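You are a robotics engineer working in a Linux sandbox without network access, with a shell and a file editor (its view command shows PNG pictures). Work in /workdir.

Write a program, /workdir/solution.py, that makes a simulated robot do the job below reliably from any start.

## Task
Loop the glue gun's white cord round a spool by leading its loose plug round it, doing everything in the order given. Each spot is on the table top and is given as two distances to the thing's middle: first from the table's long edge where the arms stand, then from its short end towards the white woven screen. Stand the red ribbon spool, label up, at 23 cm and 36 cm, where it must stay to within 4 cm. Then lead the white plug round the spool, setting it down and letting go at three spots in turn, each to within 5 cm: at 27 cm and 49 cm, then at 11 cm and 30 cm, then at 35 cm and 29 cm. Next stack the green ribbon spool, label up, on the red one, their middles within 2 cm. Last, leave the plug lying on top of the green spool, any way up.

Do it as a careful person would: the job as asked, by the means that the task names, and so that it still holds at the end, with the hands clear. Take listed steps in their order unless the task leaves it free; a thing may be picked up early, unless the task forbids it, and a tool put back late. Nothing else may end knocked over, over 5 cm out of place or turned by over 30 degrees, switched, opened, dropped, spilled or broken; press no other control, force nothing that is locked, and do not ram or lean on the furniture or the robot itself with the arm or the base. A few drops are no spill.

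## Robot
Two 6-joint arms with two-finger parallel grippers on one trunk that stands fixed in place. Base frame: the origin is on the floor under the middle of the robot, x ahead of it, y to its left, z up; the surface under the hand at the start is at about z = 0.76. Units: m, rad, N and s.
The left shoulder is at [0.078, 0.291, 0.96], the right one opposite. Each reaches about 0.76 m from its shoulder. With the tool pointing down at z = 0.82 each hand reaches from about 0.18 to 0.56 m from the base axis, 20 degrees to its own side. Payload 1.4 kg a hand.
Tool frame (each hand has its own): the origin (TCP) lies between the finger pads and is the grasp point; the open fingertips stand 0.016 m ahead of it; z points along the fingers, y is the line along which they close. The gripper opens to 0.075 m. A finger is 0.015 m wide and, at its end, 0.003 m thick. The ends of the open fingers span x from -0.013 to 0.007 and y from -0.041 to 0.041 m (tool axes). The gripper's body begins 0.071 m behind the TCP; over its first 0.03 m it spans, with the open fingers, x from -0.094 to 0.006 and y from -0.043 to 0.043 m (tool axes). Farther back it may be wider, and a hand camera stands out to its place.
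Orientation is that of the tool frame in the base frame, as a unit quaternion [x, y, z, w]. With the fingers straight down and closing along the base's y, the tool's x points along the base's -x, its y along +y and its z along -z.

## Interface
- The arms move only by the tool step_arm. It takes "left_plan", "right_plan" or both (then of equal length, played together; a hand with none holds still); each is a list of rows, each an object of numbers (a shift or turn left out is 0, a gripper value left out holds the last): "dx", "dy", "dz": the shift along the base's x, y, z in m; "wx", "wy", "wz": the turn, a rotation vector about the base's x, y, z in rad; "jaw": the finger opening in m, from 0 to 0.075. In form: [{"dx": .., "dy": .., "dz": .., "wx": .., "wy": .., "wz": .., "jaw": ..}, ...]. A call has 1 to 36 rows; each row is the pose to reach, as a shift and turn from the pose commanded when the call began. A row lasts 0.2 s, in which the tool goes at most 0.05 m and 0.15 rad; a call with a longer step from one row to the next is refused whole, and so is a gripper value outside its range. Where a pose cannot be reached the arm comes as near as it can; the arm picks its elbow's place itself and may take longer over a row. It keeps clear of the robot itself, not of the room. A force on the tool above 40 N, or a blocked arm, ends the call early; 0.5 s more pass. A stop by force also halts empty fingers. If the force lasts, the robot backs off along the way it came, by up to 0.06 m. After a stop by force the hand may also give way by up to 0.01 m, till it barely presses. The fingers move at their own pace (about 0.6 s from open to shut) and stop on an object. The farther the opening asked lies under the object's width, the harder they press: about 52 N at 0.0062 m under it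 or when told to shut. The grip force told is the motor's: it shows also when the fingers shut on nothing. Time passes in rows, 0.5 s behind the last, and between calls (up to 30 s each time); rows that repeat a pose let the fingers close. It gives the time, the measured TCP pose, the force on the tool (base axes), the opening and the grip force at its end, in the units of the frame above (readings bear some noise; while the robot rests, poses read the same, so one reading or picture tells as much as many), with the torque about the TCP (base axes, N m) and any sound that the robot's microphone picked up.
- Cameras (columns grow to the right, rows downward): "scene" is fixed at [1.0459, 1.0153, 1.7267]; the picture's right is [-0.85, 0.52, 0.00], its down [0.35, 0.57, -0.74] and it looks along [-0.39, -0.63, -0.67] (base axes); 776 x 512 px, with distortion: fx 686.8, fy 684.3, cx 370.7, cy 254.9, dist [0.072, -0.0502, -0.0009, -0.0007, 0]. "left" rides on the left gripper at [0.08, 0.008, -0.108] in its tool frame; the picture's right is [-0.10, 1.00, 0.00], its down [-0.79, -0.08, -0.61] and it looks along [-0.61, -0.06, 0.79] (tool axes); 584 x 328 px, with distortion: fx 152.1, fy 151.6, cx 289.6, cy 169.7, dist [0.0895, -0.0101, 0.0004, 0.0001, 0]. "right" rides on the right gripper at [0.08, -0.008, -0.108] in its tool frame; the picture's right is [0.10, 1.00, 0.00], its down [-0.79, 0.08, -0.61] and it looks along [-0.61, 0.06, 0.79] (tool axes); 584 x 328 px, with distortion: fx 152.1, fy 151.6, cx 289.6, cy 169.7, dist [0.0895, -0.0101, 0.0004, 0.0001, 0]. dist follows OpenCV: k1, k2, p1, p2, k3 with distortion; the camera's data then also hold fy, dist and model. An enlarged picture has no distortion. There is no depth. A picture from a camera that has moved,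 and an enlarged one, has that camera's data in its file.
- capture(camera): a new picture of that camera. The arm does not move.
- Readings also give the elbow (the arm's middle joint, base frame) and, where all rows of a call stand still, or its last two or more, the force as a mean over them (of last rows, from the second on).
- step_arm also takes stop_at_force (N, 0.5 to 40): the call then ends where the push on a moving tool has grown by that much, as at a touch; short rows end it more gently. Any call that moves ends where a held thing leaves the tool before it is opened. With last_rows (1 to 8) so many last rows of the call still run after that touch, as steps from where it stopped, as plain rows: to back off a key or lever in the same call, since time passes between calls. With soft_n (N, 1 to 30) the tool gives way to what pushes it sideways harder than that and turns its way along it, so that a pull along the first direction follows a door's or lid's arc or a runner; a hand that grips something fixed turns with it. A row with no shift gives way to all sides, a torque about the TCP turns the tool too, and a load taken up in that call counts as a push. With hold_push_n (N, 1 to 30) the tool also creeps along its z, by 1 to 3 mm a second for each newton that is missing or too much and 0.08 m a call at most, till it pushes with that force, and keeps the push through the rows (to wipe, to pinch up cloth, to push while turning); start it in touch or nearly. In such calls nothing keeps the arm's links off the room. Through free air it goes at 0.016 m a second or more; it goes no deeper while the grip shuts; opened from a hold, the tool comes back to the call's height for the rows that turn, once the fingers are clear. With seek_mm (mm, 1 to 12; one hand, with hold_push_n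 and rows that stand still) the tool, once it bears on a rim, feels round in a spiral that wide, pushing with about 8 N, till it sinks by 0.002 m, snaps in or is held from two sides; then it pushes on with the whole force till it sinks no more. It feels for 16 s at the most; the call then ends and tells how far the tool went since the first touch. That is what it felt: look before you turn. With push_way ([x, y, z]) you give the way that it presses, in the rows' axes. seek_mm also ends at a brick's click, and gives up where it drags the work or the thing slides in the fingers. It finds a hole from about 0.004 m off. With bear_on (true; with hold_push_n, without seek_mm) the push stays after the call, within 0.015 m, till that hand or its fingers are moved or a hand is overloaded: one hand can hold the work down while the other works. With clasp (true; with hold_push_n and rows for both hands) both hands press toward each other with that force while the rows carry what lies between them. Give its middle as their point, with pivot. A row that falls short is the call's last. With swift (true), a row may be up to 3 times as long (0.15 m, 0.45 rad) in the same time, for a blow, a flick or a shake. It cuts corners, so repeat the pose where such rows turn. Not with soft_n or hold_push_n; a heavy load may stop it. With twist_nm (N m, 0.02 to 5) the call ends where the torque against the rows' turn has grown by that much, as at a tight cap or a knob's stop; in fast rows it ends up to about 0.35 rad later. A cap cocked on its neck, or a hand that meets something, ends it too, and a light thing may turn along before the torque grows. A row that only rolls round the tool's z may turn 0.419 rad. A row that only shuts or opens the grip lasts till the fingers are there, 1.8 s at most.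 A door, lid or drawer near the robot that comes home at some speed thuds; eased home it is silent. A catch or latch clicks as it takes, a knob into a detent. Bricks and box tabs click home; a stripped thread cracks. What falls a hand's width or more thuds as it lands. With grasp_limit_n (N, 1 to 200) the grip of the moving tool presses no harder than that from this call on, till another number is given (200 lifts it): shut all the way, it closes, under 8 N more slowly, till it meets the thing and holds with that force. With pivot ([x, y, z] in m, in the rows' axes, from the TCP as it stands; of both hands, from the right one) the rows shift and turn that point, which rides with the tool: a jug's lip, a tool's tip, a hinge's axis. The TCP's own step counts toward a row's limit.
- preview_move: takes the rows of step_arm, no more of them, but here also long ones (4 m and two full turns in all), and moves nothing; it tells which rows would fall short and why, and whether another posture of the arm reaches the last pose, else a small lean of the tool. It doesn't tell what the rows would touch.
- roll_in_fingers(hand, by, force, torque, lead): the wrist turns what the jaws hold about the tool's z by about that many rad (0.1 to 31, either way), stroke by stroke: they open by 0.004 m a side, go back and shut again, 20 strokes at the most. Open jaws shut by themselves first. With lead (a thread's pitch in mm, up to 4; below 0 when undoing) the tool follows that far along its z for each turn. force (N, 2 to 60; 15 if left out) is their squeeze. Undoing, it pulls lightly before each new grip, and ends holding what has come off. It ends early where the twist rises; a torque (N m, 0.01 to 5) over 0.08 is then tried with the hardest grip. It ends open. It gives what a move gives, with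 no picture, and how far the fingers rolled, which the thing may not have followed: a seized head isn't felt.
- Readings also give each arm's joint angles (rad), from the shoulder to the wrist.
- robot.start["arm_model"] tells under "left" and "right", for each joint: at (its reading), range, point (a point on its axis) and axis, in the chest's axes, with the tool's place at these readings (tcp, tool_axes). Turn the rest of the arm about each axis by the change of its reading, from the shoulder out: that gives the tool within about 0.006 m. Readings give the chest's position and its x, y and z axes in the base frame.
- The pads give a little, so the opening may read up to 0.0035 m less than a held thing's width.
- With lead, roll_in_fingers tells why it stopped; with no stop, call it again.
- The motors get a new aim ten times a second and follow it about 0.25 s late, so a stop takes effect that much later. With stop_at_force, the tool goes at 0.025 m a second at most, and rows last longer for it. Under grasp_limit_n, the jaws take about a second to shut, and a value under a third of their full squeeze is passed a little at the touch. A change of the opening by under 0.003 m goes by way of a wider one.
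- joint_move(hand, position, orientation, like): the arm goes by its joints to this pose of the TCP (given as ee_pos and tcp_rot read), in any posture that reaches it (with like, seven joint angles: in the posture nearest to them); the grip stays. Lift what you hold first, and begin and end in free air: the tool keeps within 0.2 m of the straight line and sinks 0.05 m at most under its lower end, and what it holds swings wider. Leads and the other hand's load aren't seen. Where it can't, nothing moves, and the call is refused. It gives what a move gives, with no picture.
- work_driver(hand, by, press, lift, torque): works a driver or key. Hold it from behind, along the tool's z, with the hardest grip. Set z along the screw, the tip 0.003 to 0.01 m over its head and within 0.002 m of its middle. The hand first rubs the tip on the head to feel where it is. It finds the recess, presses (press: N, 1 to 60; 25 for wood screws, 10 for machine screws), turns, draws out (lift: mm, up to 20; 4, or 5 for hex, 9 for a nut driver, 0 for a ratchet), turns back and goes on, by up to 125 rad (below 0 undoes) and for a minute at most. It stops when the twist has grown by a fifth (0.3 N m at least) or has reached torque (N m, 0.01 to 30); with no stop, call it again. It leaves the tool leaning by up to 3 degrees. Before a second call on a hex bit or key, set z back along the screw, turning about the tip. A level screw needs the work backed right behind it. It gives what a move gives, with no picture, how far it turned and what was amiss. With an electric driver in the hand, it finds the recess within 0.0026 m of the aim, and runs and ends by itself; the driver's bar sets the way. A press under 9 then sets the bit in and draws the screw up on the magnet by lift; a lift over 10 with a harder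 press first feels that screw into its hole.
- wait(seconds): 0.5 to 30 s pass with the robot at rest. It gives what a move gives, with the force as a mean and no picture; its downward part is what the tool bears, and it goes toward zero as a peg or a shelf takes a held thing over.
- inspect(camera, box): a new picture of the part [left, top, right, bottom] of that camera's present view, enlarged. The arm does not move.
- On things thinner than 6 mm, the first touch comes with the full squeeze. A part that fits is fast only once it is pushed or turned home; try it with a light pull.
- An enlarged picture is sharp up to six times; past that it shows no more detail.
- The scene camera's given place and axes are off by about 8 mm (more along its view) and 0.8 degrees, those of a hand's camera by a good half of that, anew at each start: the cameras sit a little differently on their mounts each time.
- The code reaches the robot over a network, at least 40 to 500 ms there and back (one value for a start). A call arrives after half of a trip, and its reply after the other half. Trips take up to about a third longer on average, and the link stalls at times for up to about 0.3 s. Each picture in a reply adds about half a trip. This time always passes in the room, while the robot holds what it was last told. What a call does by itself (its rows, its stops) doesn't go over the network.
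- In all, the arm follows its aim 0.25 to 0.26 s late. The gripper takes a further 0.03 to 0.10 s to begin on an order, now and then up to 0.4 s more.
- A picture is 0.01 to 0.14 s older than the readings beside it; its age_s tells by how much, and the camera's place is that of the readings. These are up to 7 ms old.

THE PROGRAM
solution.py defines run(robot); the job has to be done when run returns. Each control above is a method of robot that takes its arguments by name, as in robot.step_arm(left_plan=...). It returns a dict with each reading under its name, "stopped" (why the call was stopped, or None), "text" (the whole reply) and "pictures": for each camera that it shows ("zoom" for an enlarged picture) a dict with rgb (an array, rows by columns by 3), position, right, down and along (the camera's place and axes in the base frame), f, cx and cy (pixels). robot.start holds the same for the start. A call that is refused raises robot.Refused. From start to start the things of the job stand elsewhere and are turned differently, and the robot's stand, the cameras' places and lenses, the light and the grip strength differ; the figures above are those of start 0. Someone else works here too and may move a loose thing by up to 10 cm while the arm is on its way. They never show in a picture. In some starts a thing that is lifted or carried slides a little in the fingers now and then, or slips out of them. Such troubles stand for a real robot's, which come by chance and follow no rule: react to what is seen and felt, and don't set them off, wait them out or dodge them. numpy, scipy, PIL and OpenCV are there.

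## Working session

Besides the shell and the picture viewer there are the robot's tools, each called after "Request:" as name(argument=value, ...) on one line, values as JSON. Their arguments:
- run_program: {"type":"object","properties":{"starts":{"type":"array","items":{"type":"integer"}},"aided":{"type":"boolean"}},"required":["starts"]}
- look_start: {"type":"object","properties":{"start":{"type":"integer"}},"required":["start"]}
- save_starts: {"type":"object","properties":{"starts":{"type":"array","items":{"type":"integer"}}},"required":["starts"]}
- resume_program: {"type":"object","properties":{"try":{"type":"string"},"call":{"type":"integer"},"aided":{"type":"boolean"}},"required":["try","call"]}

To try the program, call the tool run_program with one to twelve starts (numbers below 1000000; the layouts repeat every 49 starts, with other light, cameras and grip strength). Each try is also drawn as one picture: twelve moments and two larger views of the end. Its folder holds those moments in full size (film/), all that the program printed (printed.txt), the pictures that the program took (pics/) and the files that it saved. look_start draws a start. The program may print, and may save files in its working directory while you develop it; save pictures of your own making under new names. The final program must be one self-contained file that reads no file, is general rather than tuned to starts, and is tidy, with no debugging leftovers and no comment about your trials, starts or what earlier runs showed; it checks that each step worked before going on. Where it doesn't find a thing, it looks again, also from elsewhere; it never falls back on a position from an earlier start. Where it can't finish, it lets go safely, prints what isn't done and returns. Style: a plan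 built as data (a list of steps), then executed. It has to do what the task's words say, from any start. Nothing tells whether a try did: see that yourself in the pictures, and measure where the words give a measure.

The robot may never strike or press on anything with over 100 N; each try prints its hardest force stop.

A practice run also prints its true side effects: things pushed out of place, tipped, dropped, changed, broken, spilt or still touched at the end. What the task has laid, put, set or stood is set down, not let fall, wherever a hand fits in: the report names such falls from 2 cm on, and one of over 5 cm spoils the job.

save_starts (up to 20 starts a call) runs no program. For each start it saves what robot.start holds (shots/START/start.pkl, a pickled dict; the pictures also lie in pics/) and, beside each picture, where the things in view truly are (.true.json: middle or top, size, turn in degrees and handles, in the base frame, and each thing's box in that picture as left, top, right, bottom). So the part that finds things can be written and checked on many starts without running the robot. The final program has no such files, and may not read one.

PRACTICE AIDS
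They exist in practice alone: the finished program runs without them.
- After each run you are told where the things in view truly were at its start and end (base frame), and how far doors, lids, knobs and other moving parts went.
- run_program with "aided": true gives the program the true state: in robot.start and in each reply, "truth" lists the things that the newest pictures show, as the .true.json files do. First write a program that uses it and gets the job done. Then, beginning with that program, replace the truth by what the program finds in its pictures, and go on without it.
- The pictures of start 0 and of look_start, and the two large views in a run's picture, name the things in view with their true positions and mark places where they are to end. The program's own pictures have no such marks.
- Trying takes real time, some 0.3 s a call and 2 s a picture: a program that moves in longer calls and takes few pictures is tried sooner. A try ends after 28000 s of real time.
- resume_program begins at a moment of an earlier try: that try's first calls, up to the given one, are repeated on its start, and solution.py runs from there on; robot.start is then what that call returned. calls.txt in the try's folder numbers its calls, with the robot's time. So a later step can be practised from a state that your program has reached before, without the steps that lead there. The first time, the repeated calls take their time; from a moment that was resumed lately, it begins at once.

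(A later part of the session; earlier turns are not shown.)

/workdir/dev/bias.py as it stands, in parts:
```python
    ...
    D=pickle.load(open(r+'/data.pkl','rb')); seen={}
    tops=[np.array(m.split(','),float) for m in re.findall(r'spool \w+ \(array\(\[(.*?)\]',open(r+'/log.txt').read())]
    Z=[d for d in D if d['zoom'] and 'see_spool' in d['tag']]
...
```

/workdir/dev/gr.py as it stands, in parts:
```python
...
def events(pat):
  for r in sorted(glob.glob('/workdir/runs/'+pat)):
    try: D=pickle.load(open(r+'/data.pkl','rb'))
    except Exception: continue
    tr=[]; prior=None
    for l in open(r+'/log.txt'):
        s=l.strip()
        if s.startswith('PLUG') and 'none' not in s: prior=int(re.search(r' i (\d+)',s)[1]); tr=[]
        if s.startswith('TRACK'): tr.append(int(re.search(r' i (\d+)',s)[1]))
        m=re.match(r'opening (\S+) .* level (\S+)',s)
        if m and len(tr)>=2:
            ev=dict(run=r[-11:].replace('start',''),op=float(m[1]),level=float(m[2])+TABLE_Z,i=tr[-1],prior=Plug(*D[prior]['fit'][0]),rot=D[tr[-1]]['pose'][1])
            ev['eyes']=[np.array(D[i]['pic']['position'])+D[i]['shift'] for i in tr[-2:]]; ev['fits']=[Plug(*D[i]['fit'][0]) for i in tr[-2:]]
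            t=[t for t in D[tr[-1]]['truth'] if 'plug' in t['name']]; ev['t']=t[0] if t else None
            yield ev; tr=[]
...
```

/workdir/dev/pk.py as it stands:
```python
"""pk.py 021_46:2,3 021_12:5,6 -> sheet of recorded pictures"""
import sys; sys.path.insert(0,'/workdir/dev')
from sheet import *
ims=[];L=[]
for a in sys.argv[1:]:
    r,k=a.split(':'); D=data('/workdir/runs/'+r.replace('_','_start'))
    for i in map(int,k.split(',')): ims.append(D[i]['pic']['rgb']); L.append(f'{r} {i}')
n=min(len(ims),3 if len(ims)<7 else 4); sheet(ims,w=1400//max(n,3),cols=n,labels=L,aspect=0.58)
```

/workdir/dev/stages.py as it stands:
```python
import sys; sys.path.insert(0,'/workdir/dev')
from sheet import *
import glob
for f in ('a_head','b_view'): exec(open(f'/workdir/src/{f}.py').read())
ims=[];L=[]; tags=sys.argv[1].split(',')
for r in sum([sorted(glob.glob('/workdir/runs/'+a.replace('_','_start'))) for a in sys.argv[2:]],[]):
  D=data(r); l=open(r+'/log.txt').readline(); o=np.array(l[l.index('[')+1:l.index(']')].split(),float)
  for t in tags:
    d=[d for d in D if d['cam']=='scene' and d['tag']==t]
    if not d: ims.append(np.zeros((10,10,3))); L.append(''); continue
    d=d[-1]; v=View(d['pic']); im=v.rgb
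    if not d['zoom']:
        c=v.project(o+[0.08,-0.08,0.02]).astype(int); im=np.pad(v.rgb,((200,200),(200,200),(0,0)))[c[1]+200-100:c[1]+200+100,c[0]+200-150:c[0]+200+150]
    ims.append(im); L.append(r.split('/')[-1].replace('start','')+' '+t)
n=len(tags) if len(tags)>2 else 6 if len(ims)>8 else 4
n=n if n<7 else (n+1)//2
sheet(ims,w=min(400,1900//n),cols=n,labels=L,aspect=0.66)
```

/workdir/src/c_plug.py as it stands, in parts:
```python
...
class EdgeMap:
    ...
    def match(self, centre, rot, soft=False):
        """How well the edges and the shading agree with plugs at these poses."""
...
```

```bash
cd /workdir && awk '/STEP lead the plug to the first/,0' runs/027_start72/log.txt | grep -v -e FIND -e heights -e 'miss \[' -e HELD  | cut -c1-150 | sed 's/  */ /g'; python3 dev/stages.py red,s1.h,s1 027_72 026_72 026_82 026_95
```

```text
STEP lead the plug to the first spot call 118
 PLUG 0.53 [ 22.8 -10.4 3. ] -32/1/2 el46 | [ 23. -11.1 2. ] -33.0 0 i 31 call 124
 plan left 1.5224 [-57. -11. 17. 9.]
 plan right 3.8376 [-52. 23. 34. 17.]
 TRACK 0.22 [ 24.4 -11.8 1.7] -28/-4/2 el21 | [ 23. -11.1 2. ] -33.0 0 i 32 call 127
 down -0.011 -0.0001 -0.0112 [ 4.2 -1.6 5.2 -1.8 -0.6 5.6 3.4 3.5 -0.1]
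 TRACK 0.37 [ 23.8 -11.1 2.4] -32/-3/-0 el-3 | [ 23. -11.1 2. ] -33.0 0 i 33 call 140
 opening 0.0385 [-0.0022 0.0003 -0.0062] level -0.006
 INHAND grip [-0.8 -0.9 -0.2] -29.0 2 0.0385 i 34
 WAY 0 l [ 22.4 -10.9 3.4] off [ 1.3 -0.2 2.1] 2 0.0382
 WAY 1 l [ 7.6 -13.7 4.5] off [ 0. -0.3 1. ] 1 0.038
 WAY 2 l [ -3.3 -14.7 4.8] off [-0. -0.4 0.7] 1 0.038
 WAY 3 l [ 2.6 -13.9 4.7] off [ 0.1 -0.1 -0.2] 0 0.0378
 INHAND over [-0.8 -1.1 -0.1] -25.0 17 0.0378 i 35
 down -0.0118 0.0002 -0.0117 [8.8 0.3 4.7 4.1 3.8 4.5 3. 0.1 0.2 0.2]
 INHAND down [-0.8 -1.1 -0.1] -27.0 17 0.0372 i 36
s1.h plug [ 2.1 -15. 2.3] -27.0 17 [-2.8 -0.7 1.7] [ 0.6 27.4 1.7] call 164 t 260.9
 PLUG 0.59 [ 3.7 -14.6 3. ] -8/-8/-4 el59 | [ 3.4 -15.4 2. ] -7.0 10 i 39 call 173
s1 plug [ 3.4 -15.4 2. ] -7.0 10 [-2.8 -0.7 1.7] [ 0.6 27.4 1.7] call 174 t 282.2
RESULT done
```

View /workdir/dev/a.png

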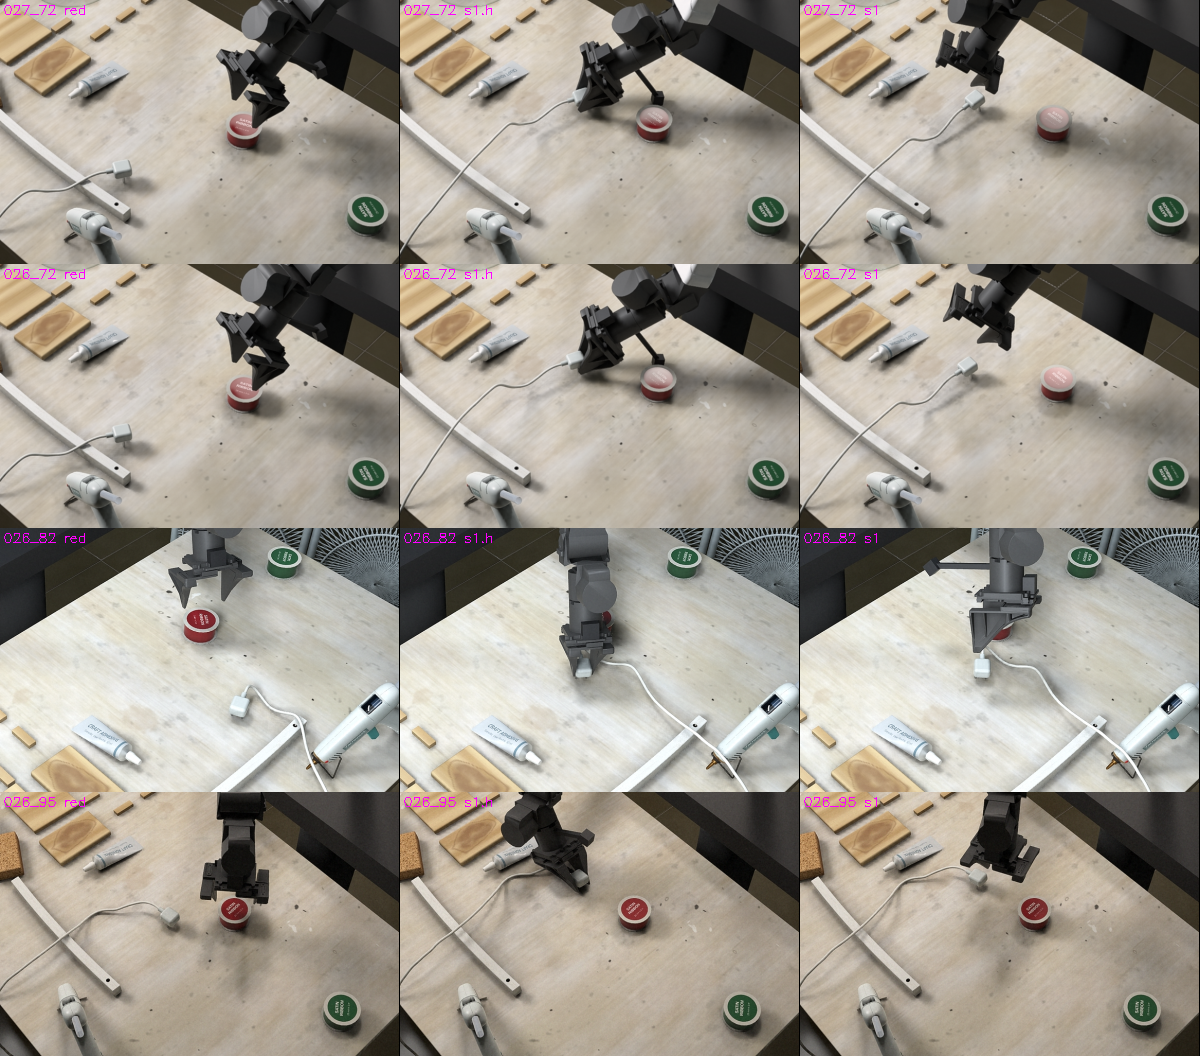

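```bash
cd /workdir && grep -h -A1 -B3 'on top?' runs/026_start72/log.txt runs/026_start76/log.txt | cut -c1-150 | sed 's/  */ /g'; grep -h 'on top?' runs/02[456]*/log.txt | sed 's/  */ /g' | tr '\n' ';'; awk '/STEP stack/,/STEP lay/' runs/026_start59/log.txt | grep -v '^   spool'| cut -c1-150 | sed 's/  */ /g'
```

```text
 PLUG -0.05 [ 4.3 -3.1 3. ] -20/-6/5 el70 | [ 2.1 -2.2 8.7] -22.0 24 i 84 call 377
 PLUG 0.59 [ 2.8 -1.6 8.8] -20/-17/-3 el70 | [ 2.1 -2.2 8.7] -22.0 24 i 84 call 377
 spool green l [-0.1 -0.3 6.4] 1.00 err [ 0.2 1.2 -0.4] i 85 call 378
 on top? [ 0.0295 -0.0127 0.0241] 0.8189
 spool green l [ 0.1 -0.4 6.4] 1.10 err [ 0.4 1.1 -0.4] i 86 call 381
--
 PLUG none i 99
 PLUG 0.61 [-1.3 0.4 8.6] -22/-23/-1 el58 | [-2. -0.5 8.7] -21.0 24 i 99 call 426
 spool green l [-0.1 -0.4 6.6] 0.81 err [ 0.1 1.1 -0.2] i 100 call 427
 on top? [-0.0119 0.0077 0.0206] 0.8187
end plug [-2. -0.5 8.7] -21.0 24 [-0.4 -1.4 1.7] [-0.2 -1.5 5.1] call 431 t 757.1
--
 PLUG 0.19 [2.6 2.5 3.1] -120/9/12 el60 | [1.3 2.4 6.9] -119.0 0 i 83 call 342
 PLUG 0.60 [0.8 2.7 8.3] -119/9/-3 el57 | [1.3 2.4 6.9] -119.0 0 i 83 call 342
 spool green l [-1.1 -0.1 6.4] 0.88 err [-0.2 0.5 -0.4] i 84 call 343
 on top? [0.019 0.0287 0.0187] 0.8127
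 spool green l [-1. -0.3 6.2] 0.86 err [-0.1 0.3 -0.6] i 85 call 346
--
 PLUG none i 98
 PLUG 0.50 [-1.9 -1.2 8. ] -120/-42/-13 el58 | [-2. -0.8 8.4] -110.0 47 i 98 call 389
 spool green l [-0.9 0.2 6.4] 0.85 err [ 0.1 0.8 -0.4] i 99 call 390
 on top? [-0.0107 -0.0138 0.0153] 0.8111
end plug [-2. -0.8 8.4] -110.0 47 [-1.1 -0.5 1.7] [-1. -0.6 5.1] call 394 t 716.0
 on top? [-0.0197 -0.006 0.0142] 0.8072; on top? [-0.0017 0.001 0.0276] 0.8289; on top? [ 0.0184 -0.01 -0.0004] 0.8055; on top? [-0.0203 0.0406 0.0114] 0.8054; on top? [ 0.002 -0.0187 0.0232] 0.8253; on top? [-0.0004 0.0132 0.0225] 0.8183; on top? [0.0105 0.0037 0.0191] 0.8215; on top? [0.0168 0.0006 0.0122] 0.8073; on top? [0.0181 0.001 0.0085] 0.8063; on top? [0.0003 0.0026 0.0013] 0.8063; on top? [-0.0038 -0.0018 0.0239] 0.8257; on top? [ 0.0069 -0.0033 0.0286] 0.8351; on top? [ 0.0077 -0.0005 0.0104] 0.8222; on top? [ 0.0101 -0.0076 0.0152] 0.8179; on top? [ 0.012 -0.0067 0.0164] 0.8227; on top? [ 0.0254 0.0288 -0.0052] 0.789; on top? [0.0215 0.0268 0.0094] 0.7997; on top? [ 0.0053 -0.0223 0.0097] 0.8025; on top? [-0.0049 -0.0087 0.021 ] 0.8221; on top? [-0.0017 -0.0026 0.0288] 0.8353; on top? [0.0248 0.0008 0.0247] 0.8097; on top? [-0.0103 -0.0057 0.0058] 0.8129; on top? [0.0128 0.004 0.016 ] 0.8239; on top? [-0.0027 -0.0068 0.0214] 0.8235; on top? [-0.0077 -0.0258 -0.0412] 0.76; on top? [ 0.0295 -0.0127 0.0241] 0.8189; on top? [-0.0119 0.0077 0.0206] 0.8187; on top? [0.019 0.0287 0.0187] 0.8127; on top? [-0.0107 -0.0138 0.0153] 0.8111; on top? [0.0067 0.0077 0.04 ] 0.8402; on top? [-0.0014 -0.0006 0.0162] 0.8123; on top? [ 0.0068 -0.0127 0.033 ] 0.8298;STEP stack the green spool on the red one call 346
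 at [ 0.0017 0.0002 -0.0003] [-0.001 0.0008 0. ]
 opening 0.0691
 down 0.0005 0.0002 -0.01
 at [ 0.0028 0.0006 -0.0003] [-0.0005 -0.0007 0. ]
 opening 0.0691
 down -0.0003 0.0001 -0.0092
 at [ 0.0023 -0. 0.0007] [ 0.0003 -0.0005 0. ]
 opening 0.0684
 down 0.0003 0.0004 -0.0114
 at [-0.0001 0.0013 -0. ] [-0.0004 -0.0008 0. ]
 opening 0.0686
 down 0.0054 0.0004 -0.0098
 FOOT [-0.4 -0.2 0. ] [ 1.2 -0.9 3.4] [ 1.5 -0.6 6.8] i 120
stacked plug [13.1 6.5 1.5] -9.0 80 [ 1.2 -0.9 1.7] [ 1.5 -0.6 5.1] call 499 t 853.5
STEP lay the plug on the green spool call 499
```

```bash
cd /workdir && awk '/STEP stack/,/STEP lay/' runs/026_start59/log.txt | cut -c1-110 | sed 's/  */ /g' | head -60
```

```text
STEP stack the green spool on the red one call 346
 spool red l [ 1.5 -1.1 3.2] 1.24 err [ 0.3 -0.2 -0.2] i 78 call 349
 spool red l [ 1.5 -1. 3.2] 1.20 err [ 0.3 -0.1 -0.2] i 79 call 351
 spool green l [-0.2 27.8 3. ] 1.23 err [ 0.5 -0.4 -0.4] i 80 call 354
 spool green l [-0.2 27.8 3. ] 1.20 err [ 0.5 -0.4 -0.4] i 81 call 360
 at [ 0.0017 0.0002 -0.0003] [-0.001 0.0008 0. ]
 opening 0.0691
 spool red l None 0.56 err i 82 call 366
 spool red l None 0.56 err i 82 call 366
 spool red l None 0.56 err i 83 call 367
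 spool red l None 0.56 err i 83 call 367
 down 0.0005 0.0002 -0.01
 spool green l [-0.3 27.7 3. ] 1.17 err [ 0.1 -0.4 -0.4] i 84 call 381
 spool red l [ 1.3 -0.9 3.4] 1.25 err [0.1 0. 0. ] i 87 call 386
 spool red l [ 1.5 -1.1 3.2] 1.24 err [ 0.3 -0.2 -0.2] i 88 call 388
 spool red l [ 1.7 -1. 3.2] 1.20 err [ 0.5 -0.1 -0.2] i 89 call 390
 spool green l [ 0.1 27.7 3. ] 1.23 err [ 0.5 -0.4 -0.4] i 90 call 393
 spool green l [ 0.1 27.7 3. ] 1.20 err [ 0.5 -0.4 -0.4] i 91 call 397
 at [ 0.0028 0.0006 -0.0003] [-0.0005 -0.0007 0. ]
 opening 0.0691
 spool red l None 0.56 err i 92 call 402
 spool red l None 0.56 err i 92 call 402
 spool red l None 0.56 err i 93 call 403
 spool red l None 0.56 err i 93 call 403
 down -0.0003 0.0001 -0.0092
 spool green l [-0.1 27.8 3. ] 1.18 err [ 0.2 -0.3 -0.4] i 94 call 416
 spool red l [ 1.4 -1. 3.2] 1.25 err [ 0.2 -0.1 -0.2] i 97 call 421
 spool red l [ 1.4 -1. 3.4] 1.24 err [ 0.2 -0.1 0. ] i 98 call 423
 spool red l [ 1.6 -0.9 3.2] 1.19 err [ 0.4 0. -0.2] i 99 call 425
 spool green l [ 0.2 27.7 3. ] 1.23 err [ 0.5 -0.4 -0.4] i 100 call 428
 spool green l [ 0.2 27.7 3. ] 1.20 err [ 0.5 -0.4 -0.4] i 101 call 433
 at [ 0.0023 -0. 0.0007] [ 0.0003 -0.0005 0. ]
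 opening 0.0684
 spool red l None 0.56 err i 102 call 439
 spool red l None 0.56 err i 102 call 439
 spool red l None 0.56 err i 103 call 440
 spool red l None 0.56 err i 103 call 440
 down 0.0003 0.0004 -0.0114
 spool green l [ 0.1 27.7 3. ] 1.18 err [ 0.2 -0.4 -0.4] i 104 call 453
 spool red l [ 1.3 -1. 3.4] 1.25 err [ 0.1 -0.1 0. ] i 107 call 458
 spool red l [ 1.5 -1. 3.4] 1.24 err [ 0.3 -0.1 0. ] i 108 call 460
 spool red l [ 1.7 -1. 3.2] 1.21 err [ 0.5 -0.1 -0.2] i 109 call 462
 spool green l None 0.56 err i 110 call 465
 spool green l None 0.56 err i 110 call 465
 spool green l [-8.8 29. 3. ] 1.17 err [ 0.3 -1. -0.4] i 112 call 467
 spool red l [ 1.5 -1.1 3.2] 1.24 err [ 0.3 -0.2 -0.2] i 113 call 470
 spool red l [ 1.5 -1.1 3.2] 1.20 err [ 0.3 -0.2 -0.2] i 114 call 472
 spool green l [-8.7 29.7 3.2] 1.22 err [ 0.4 -0.3 -0.2] i 115 call 475
 spool green l [-8.5 29.8 3. ] 1.22 err [ 0.6 -0.2 -0.4] i 116 call 477
 spool green l [-8.5 29.8 3. ] 1.22 err [ 0.6 -0.2 -0.4] i 117 call 480
 at [-0.0001 0.0013 -0. ] [-0.0004 -0.0008 0. ]
 opening 0.0686
 down 0.0054 0.0004 -0.0098
 spool green l [ 1.8 -0.7 6.8] 1.18 err [ 0.3 -0.1 0. ] i 118 call 494
 spool green l [ 2.4 -0.5 6.3] 1.28 err [ 0.9 0.1 -0.5] i 119 call 497
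 FOOT [-0.4 -0.2 0. ] [ 1.2 -0.9 3.4] [ 1.5 -0.6 6.8] i 120
stacked plug [13.1 6.5 1.5] -9.0 80 [ 1.2 -0.9 1.7] [ 1.5 -0.6 5.1] call 499 t 853.5
STEP lay the plug on the green spool call 499
```

```bash
cd /workdir && python3 dev/pk.py 026_59:82,83,81 026_61:59,60,61 026_97:66,67,68; grep -A12 'STEP stack' runs/026_start61/log.txt runs/026_start97/log.txt | grep -A1 opening | cut -c1-120
```

```text
runs/026_start61/log.txt-  opening 0.0688
runs/026_start61/log.txt-   spool red l [ 1.1 -0.9  2. ] 0.62 err [ 0.7 -1.  -1.4] i 65 call 262
--
runs/026_start97/log.txt-  opening 0.0685
runs/026_start97/log.txt-   spool red l [-0.8  0.5  4.1] 1.07 err [-0.3  0.9  0.7] i 71 call 306
```

View /workdir/dev/a.png

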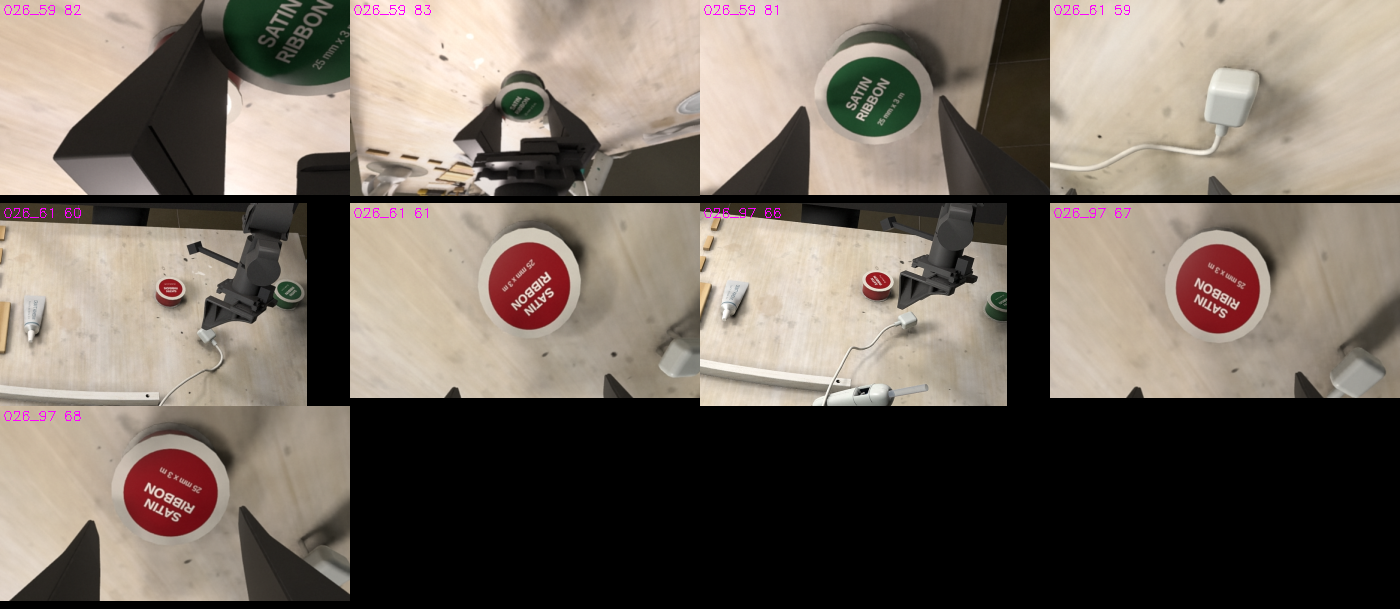

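```bash
cd /workdir && cat > dev/top.py <<'E'
"""final placements: top.py '02[456]*'"""
import sys,re,glob,numpy as np
def vec(s): return np.array(s.split(),float)
rows=[]
for r in sorted(glob.glob('/workdir/runs/'+sys.argv[1])):
    try: L=open(r+'/log.txt').read()
    except Exception: continue
    if 'STEP lay' not in L: continue
    L=L[L.index('STEP lay'):].split('\n'); hold=None; lean=None; held=None; sp=None; op=None
    for l in L:
        l=re.sub(r'\s+',' ',l).strip()
        m=re.match(r'HELD \[(.*?)\] (\S+)',l)
        if m: held=vec(m[1]); op=float(m[2])
        m=re.match(r'spool green \w \[(.*?)\]',l)
        if m and hold is None: sp=vec(m[1])
        m=re.match(r'end\.h plug \[(.*?)\] (\S+) (\S+) (.*) call',l)
        if m:
            g=max((vec(x) for x in re.findall(r'\[(.*?)\]',m[4])),key=lambda v:v[2]); hold=(vec(m[1]),float(m[2]),float(m[3]),g,held,sp,op)
        m=re.match(r'PLUG \S+ \[.*?\] \S+ el\S+ \| \[(.*?)\] (\S+) (\S+)',l)
        if m and hold:
            p,h,t,g,hd,s,op=hold; q=vec(m[1]); c=np.array([np.cos(np.radians(h)),np.sin(np.radians(h))]); R=np.array([c,[-c[1],c[0]]])
            print(r[-11:].replace('start',''),'h%4.0f t%2.0f op%.3f'%(h,t,op),'hold',(p-g)[:2].round(1),'z%.1f'%p[2],'| plug-hand',(p-hd)[:2].round(1),'hand-seen',(hd-s)[:2].round(1),'seen-true',(s-g)[:2].round(1),'| shift',(q-p)[:2].round(1),'cordframe',(R@(q-p)[:2]).round(1),'end',(q-g)[:2].round(1),'r%.1f z%.1f h%s t%s'%(np.hypot(*(q-g)[:2]),q[2],m[2],m[3]))
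            hold=None
E
python3 dev/top.py '02[1-6]*'
```

```text
/023_4 h -43 t 6 op0.028 hold [-2.5  3.2] z8.8 | plug-hand [-1.8  2.2] hand-seen [-1.4  1.6] seen-true [ 0.7 -0.6] | shift [ 0.4 -0.3] cordframe [0.5 0.1] end [-2.1  2.9] r3.6 z7.1 h-34.0 t5
024_18 h-143 t 9 op0.030 hold [-0.4 -0.2] z8.8 | plug-hand [ 0.1 -0.1] hand-seen [0.3 0.8] seen-true [-0.8 -0.9] | shift [-1.  -0.6] cordframe [ 1.2 -0.1] end [-1.4 -0.8] r1.6 z8.2 h-141.0 t50
024_22 h-174 t 4 op0.029 hold [0.5 0.5] z8.8 | plug-hand [ 0.6 -0.8] hand-seen [0.1 0.3] seen-true [-0.2  1. ] | shift [-0.4  0. ] cordframe [ 0.4 -0. ] end [0.1 0.5] r0.5 z8.9 h178.0 t37
024_37 h-177 t89 op0.040 hold [0.2 0.1] z8.3 | plug-hand [ 1.3 -1. ] hand-seen [-0.5  0.5] seen-true [-0.6  0.6] | shift [ 0.9 -0.2] cordframe [-0.9  0.2] end [ 1.1 -0.1] r1.1 z8.5 h137.0 t73
024_37 h 162 t65 op0.029 hold [-0.8  0.9] z9.9 | plug-hand [-0.1 -0.5] hand-seen [-0.3  0.6] seen-true [-0.4  0.8] | shift [-1.1  2.8] cordframe [ 1.9 -2.3] end [-1.9  3.7] r4.2 z6.9 h141.0 t4
024_37 h 141 t20 op0.029 hold [-1.7  0.5] z8.7 | plug-hand [ 0.4 -0.5] hand-seen [-0.3  0.5] seen-true [-1.8  0.5] | shift [ 1.9 -1.7] cordframe [-2.5  0.1] end [ 0.2 -1.2] r1.2 z8.6 h151.0 t49
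024_39 h-116 t 4 op0.029 hold [0.4 3.6] z6.9 | plug-hand [-0.3 -0.2] hand-seen [-0.2  1. ] seen-true [0.9 2.8] | shift [-0.3  0.2] cordframe [-0.  -0.4] end [0.1 3.8] r3.8 z5.1 h-105.0 t15
024_39 h-128 t 7 op0.030 hold [16.3 13.9] z2.5 | plug-hand [-1.2 -1.3] hand-seen [14.5  8.4] seen-true [3.  6.8] | shift [0.4 0.3] cordframe [-0.5  0.1] end [16.7 14.2] r21.9 z2.0 h-122.0 t3
024_39 h-131 t 9 op0.029 hold [0.5 2.3] z8.9 | plug-hand [ 0.1 -0.6] hand-seen [-0.2  0.7] seen-true [0.6 2.2] | shift [-0.5 -0.5] cordframe [ 0.7 -0. ] end [0.  1.8] r1.8 z8.6 h-115.0 t30
/024_4 h -44 t 1 op0.029 hold [-0.5  1.1] z8.8 | plug-hand [0.1 0.5] hand-seen [-0.8  1. ] seen-true [ 0.2 -0.4] | shift [ 1.  -0.5] cordframe [1.1 0.3] end [0.5 0.6] r0.8 z8.5 h-30.0 t37
024_43 h  56 t48 op0.046 hold [ 0.1 -0.5] z8.8 | plug-hand [0.8 0.1] hand-seen [-0.8 -0.1] seen-true [ 0.1 -0.5] | shift [1.7 0.3] cordframe [ 1.2 -1.2] end [ 1.8 -0.2] r1.8 z8.2 h58.0 t50
024_43 h  59 t67 op0.035 hold [-1.4  0.2] z11.1 | plug-hand [-0.1 -1. ] hand-seen [-0.6  0.3] seen-true [-0.7  0.9] | shift [ 0.  -0.8] cordframe [-0.7 -0.4] end [-1.4 -0.6] r1.5 z8.6 h58.0 t35
024_43 h  68 t44 op0.034 hold [ 3.1 -4.2] z2.0 | plug-hand [ 2.2 -5.5] hand-seen [-1.  -0.3] seen-true [1.9 1.6] | shift [0. 0.] cordframe [0. 0.] end [ 3.1 -4.2] r5.2 z2.0 h68.0 t44
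024_43 h  59 t37 op0.035 hold [12.4  7.9] z2.0 | plug-hand [-0.2 -1.1] hand-seen [10.  12.2] seen-true [ 2.6 -3.2] | shift [-0.5  0.3] cordframe [-0.   0.6] end [11.9  8.2] r14.5 z2.0 h44.0 t50
025_51 h  42 t27 op0.029 hold [-1.4 -0.6] z8.6 | plug-hand [0. 0.] hand-seen [-1.3 -0.6] seen-true [-0.1  0. ] | shift [0.6 0.4] cordframe [ 0.7 -0.1] end [-0.8 -0.2] r0.8 z8.5 h47.0 t34
025_63 h -42 t 7 op0.030 hold [-0.4  1. ] z8.9 | plug-hand [ 0.3 -0.6] hand-seen [-0.7  1. ] seen-true [0.  0.6] | shift [ 0.8 -0.8] cordframe [ 1.1 -0.1] end [0.4 0.2] r0.4 z8.4 h-40.0 t40
025_66 h -14 t86 op0.022 hold [ 0.8 -1. ] z8.3 | plug-hand [ 0.8 -0.5] hand-seen [-0.7  0.2] seen-true [ 0.7 -0.7] | shift [ 0.1 -0.1] cordframe [ 0.1 -0.1] end [ 0.9 -1.1] r1.4 z8.3 h87.0 t90
025_72 h -33 t 9 op0.030 hold [ 0.4 -0.3] z8.8 | plug-hand [ 0.6 -1.5] hand-seen [-1.   0.5] seen-true [0.8 0.7] | shift [ 1.3 -0.5] cordframe [1.4 0.3] end [ 1.7 -0.8] r1.9 z8.7 h-18.0 t25
025_72 h -23 t34 op0.029 hold [-0.2 -0.1] z9.0 | plug-hand [-1.3 -0.5] hand-seen [-1.4  0.5] seen-true [ 2.5 -0.1] | shift [ 0.4 -0.1] cordframe [0.4 0.1] end [ 0.2 -0.2] r0.3 z8.4 h-18.0 t39
025_74 h-163 t45 op0.037 hold [1.4 0.7] z8.9 | plug-hand [1.3 0.9] hand-seen [-0.2  0.1] seen-true [ 0.3 -0.3] | shift [-0.1 -0.4] cordframe [0.2 0.4] end [1.3 0.3] r1.3 z8.8 h-121.0 t84
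025_76 h-141 t20 op0.029 hold [2.3 2.6] z7.5 | plug-hand [2.1 1.5] hand-seen [-0.1  0.5] seen-true [0.3 0.6] | shift [-0.4  0.5] cordframe [-0.  -0.6] end [1.9 3.1] r3.6 z6.9 h-113.0 t0
025_76 h-108 t 2 op0.029 hold [-0.3  1.1] z8.8 | plug-hand [-0.2 -0.2] hand-seen [-0.3  0.8] seen-true [0.2 0.5] | shift [ 0.1 -2.1] cordframe [2.  0.7] end [-0.2 -1. ] r1.0 z8.2 h-96.0 t50
025_79 h  59 t22 op0.029 hold [-1.4 -1.3] z8.7 | plug-hand [-0.1 -0.9] hand-seen [-1.1 -1. ] seen-true [-0.2  0.6] | shift [0.4 0.3] cordframe [ 0.5 -0.2] end [-1. -1.] r1.4 z8.6 h61.0 t31
025_84 h -21 t11 op0.029 hold [-1.6  0.6] z8.8 | plug-hand [ 0.1 -0.8] hand-seen [-1.3  0.5] seen-true [-0.4  0.9] | shift [ 1.3 -0.4] cordframe [1.4 0.1] end [-0.3  0.2] r0.4 z8.7 h-13.0 t25
025_90 h  45 t57 op0.046 hold [0.6 0.2] z8.7 | plug-hand [ 0.6 -0.2] hand-seen [-0.8 -0.1] seen-true [0.8 0.5] | shift [ 1.3 -0.7] cordframe [ 0.4 -1.4] end [ 1.9 -0.5] r2.0 z8.3 h49.0 t49
026_49 h-149 t 5 op0.030 hold [-0.5  0.1] z8.9 | plug-hand [ 0. -1.] hand-seen [-0.3  0.6] seen-true [-0.2  0.5] | shift [-0.7 -0.2] cordframe [ 0.7 -0.2] end [-1.2 -0.1] r1.2 z8.3 h-137.0 t43
026_59 h 174 t91 op0.040 hold [0.3 0.2] z8.3 | plug-hand [ 0.4 -0.1] hand-seen [-0.8  0.4] seen-true [ 0.7 -0.1] | shift [ 0.7 -0.4] cordframe [-0.7  0.3] end [ 1.  -0.2] r1.0 z8.8 h101.0 t90
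026_61 h  50 t21 op0.029 hold [-1.7 -1. ] z8.7 | plug-hand [-0.7 -1.6] hand-seen [-0.8 -0.2] seen-true [-0.2  0.8] | shift [0.6 0.3] cordframe [ 0.6 -0.3] end [-1.1 -0.7] r1.3 z8.6 h53.0 t32
026_65 h-125 t27 op0.030 hold [0.4 1.2] z8.6 | plug-hand [0.7 0.4] hand-seen [-0.3  0.8] seen-true [0. 0.] | shift [-1.  -2.2] cordframe [2.4 0.4] end [-0.6 -1. ] r1.2 z8.3 h-122.0 t59
026_72 h -33 t10 op0.030 hold [0.6 0. ] z8.8 | plug-hand [ 0.7 -1.5] hand-seen [-0.8  0.7] seen-true [0.7 0.8] | shift [ 1.8 -0.7] cordframe [1.9 0.4] end [ 2.4 -0.7] r2.5 z8.7 h-22.0 t24
026_72 h -20 t24 op0.029 hold [-1.8  1.1] z8.7 | plug-hand [-0.8 -0.7] hand-seen [-1.3  0.7] seen-true [0.3 1.1] | shift [ 0.  -0.1] cordframe [ 0.  -0.1] end [-1.8  1. ] r2.1 z8.7 h-21.0 t24
026_76 h-147 t21 op0.029 hold [2.5 2.3] z7.6 | plug-hand [2.3 1.2] hand-seen [-0.1  0.5] seen-true [0.3 0.6] | shift [-0.3  0.7] cordframe [-0.1 -0.8] end [2.2 3. ] r3.7 z6.9 h-119.0 t0
026_76 h-119 t 3 op0.029 hold [-0.5  0.9] z8.9 | plug-hand [-0.6 -0.7] hand-seen [0.1 1.3] seen-true [0.  0.3] | shift [-0.5 -1.1] cordframe [1.2 0.1] end [-1.  -0.2] r1.0 z8.4 h-110.0 t47
026_82 h 111 t 8 op0.030 hold [ 0.3 -1.4] z8.8 | plug-hand [ 1.  -1.4] hand-seen [-0.3 -0.2] seen-true [-0.4  0.2] | shift [0.9 1.6] cordframe [ 1.2 -1.4] end [1.2 0.2] r1.2 z8.6 h89.0 t50
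026_95 h -94 t 4 op0.030 hold [-0.5  1.6] z8.9 | plug-hand [-0.5  1. ] hand-seen [-0.3  1. ] seen-true [ 0.3 -0.4] | shift [ 0.1 -0.6] cordframe [0.6 0.1] end [-0.4  1. ] r1.1 z8.6 h-82.0 t32
026_97 h -53 t11 op0.029 hold [-0.1 -0.2] z8.8 | plug-hand [ 0.7 -1.3] hand-seen [-1.   0.9] seen-true [0.2 0.2] | shift [ 0.8 -0.8] cordframe [1.1 0.2] end [ 0.7 -1. ] r1.2 z8.3 h-47.0 t44
```

```bash
cd /workdir && awk '/STEP lay/,0' runs/026_start76/log.txt | cut -c1-130 | sed 's/  */ /g' | head -20; python3 dev/pk.py 026_76:70,71,72,73,74,75; grep -h "level" runs/02[56]*/log.txt | sed 's/.*level //' | awk '$1<0.03{printf "%d ", $1*1000}' | tr ' ' '\n' | sort -n | tr '\n' ' '
```

```text
STEP lay the plug on the green spool call 289
 plan left 0.86 [23. -0. 6. -0.]
 plan right 11.8404 [40. 29. -6. -0.]
 spool green l [-0.6 0. 5.9] 1.25 err [ 0.4 0.6 -0.9] i 70 call 292
 TRACK 0.72 [14. 7.8 1.6] -144/-14/-2 el48 | [14. 7.6 2. ] -144.0 18 i 71 call 295
 down 0.0055 0.001 -0.0091
 TRACK 0.42 [14.5 7.7 1.9] -144/-16/-1 el32 | [14. 7.6 2. ] -144.0 18 i 72 call 304
 opening 0.0288 [ 0.0007 -0.0003 0.0022] level 0.0105
 INHAND grip [-1.9 0.2 2.8] -145.0 25 0.0288 i 73
 WAY 0 l [ 9.5 6.8 16.5] off [ 2.3 -0.6 0.9] 1 0.0288
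 WAY 1 l [ 9.6 8.6 16.6] off [ 3.2 -0.5 0.8] 1 0.0288
 WAY 2 l [-7.2 4.3 20. ] off [-0.3 -0. 0.4] 0 0.0288
 WAY 3 l [-1.5 0.7 11.3] off [ 0.6 -0.1 0.1] 1 0.0288
 WAY 4 l [-1. 0.5 10.9] off [ 0.1 0.2 -0.4] 0 0.0288
 INHAND over [-1.8 -0.1 2.9] -147.0 23 0.0288 i 74
 down 0.009 0.0006 -0.0113
 INHAND down [-1.6 -0.2 2.8] -147.0 21 0.0288 i 75
 HELD [-0.7 0.5 9.6] 0.029
end.h plug [1.6 1.7 7.6] -147.0 21 [-1. -0.5 1.7] [-0.9 -0.6 5.1] call 320 t 529.0
 FIND 0.60 [1. 2.3 5.2] -119/10/-11 el78 | [1.3 2.4 6.9] -119.0 0 i 77 call 326
-17 -14 -13 -12 -10 -8 -7 -7 -6 -6 -6 -6 -5 -5 -5 -5 -4 -4 -4 -4 -3 -3 -2 -2 -2 -2 -2 -2 -2 -2 -2 -2 -2 -1 -1 -1 -1 -1 -1 -1 0 0 0 0 0 0 0 0 0 0 0 0 1 1 1 1 2 2 2 2 2 3 3 3 5 5 5 5 6 6 6 6 6 7 7 7 7 8 9 9 9 10 10 10 10 10 11 11 11 12 13 13 14 14 16 17 17 29 
```

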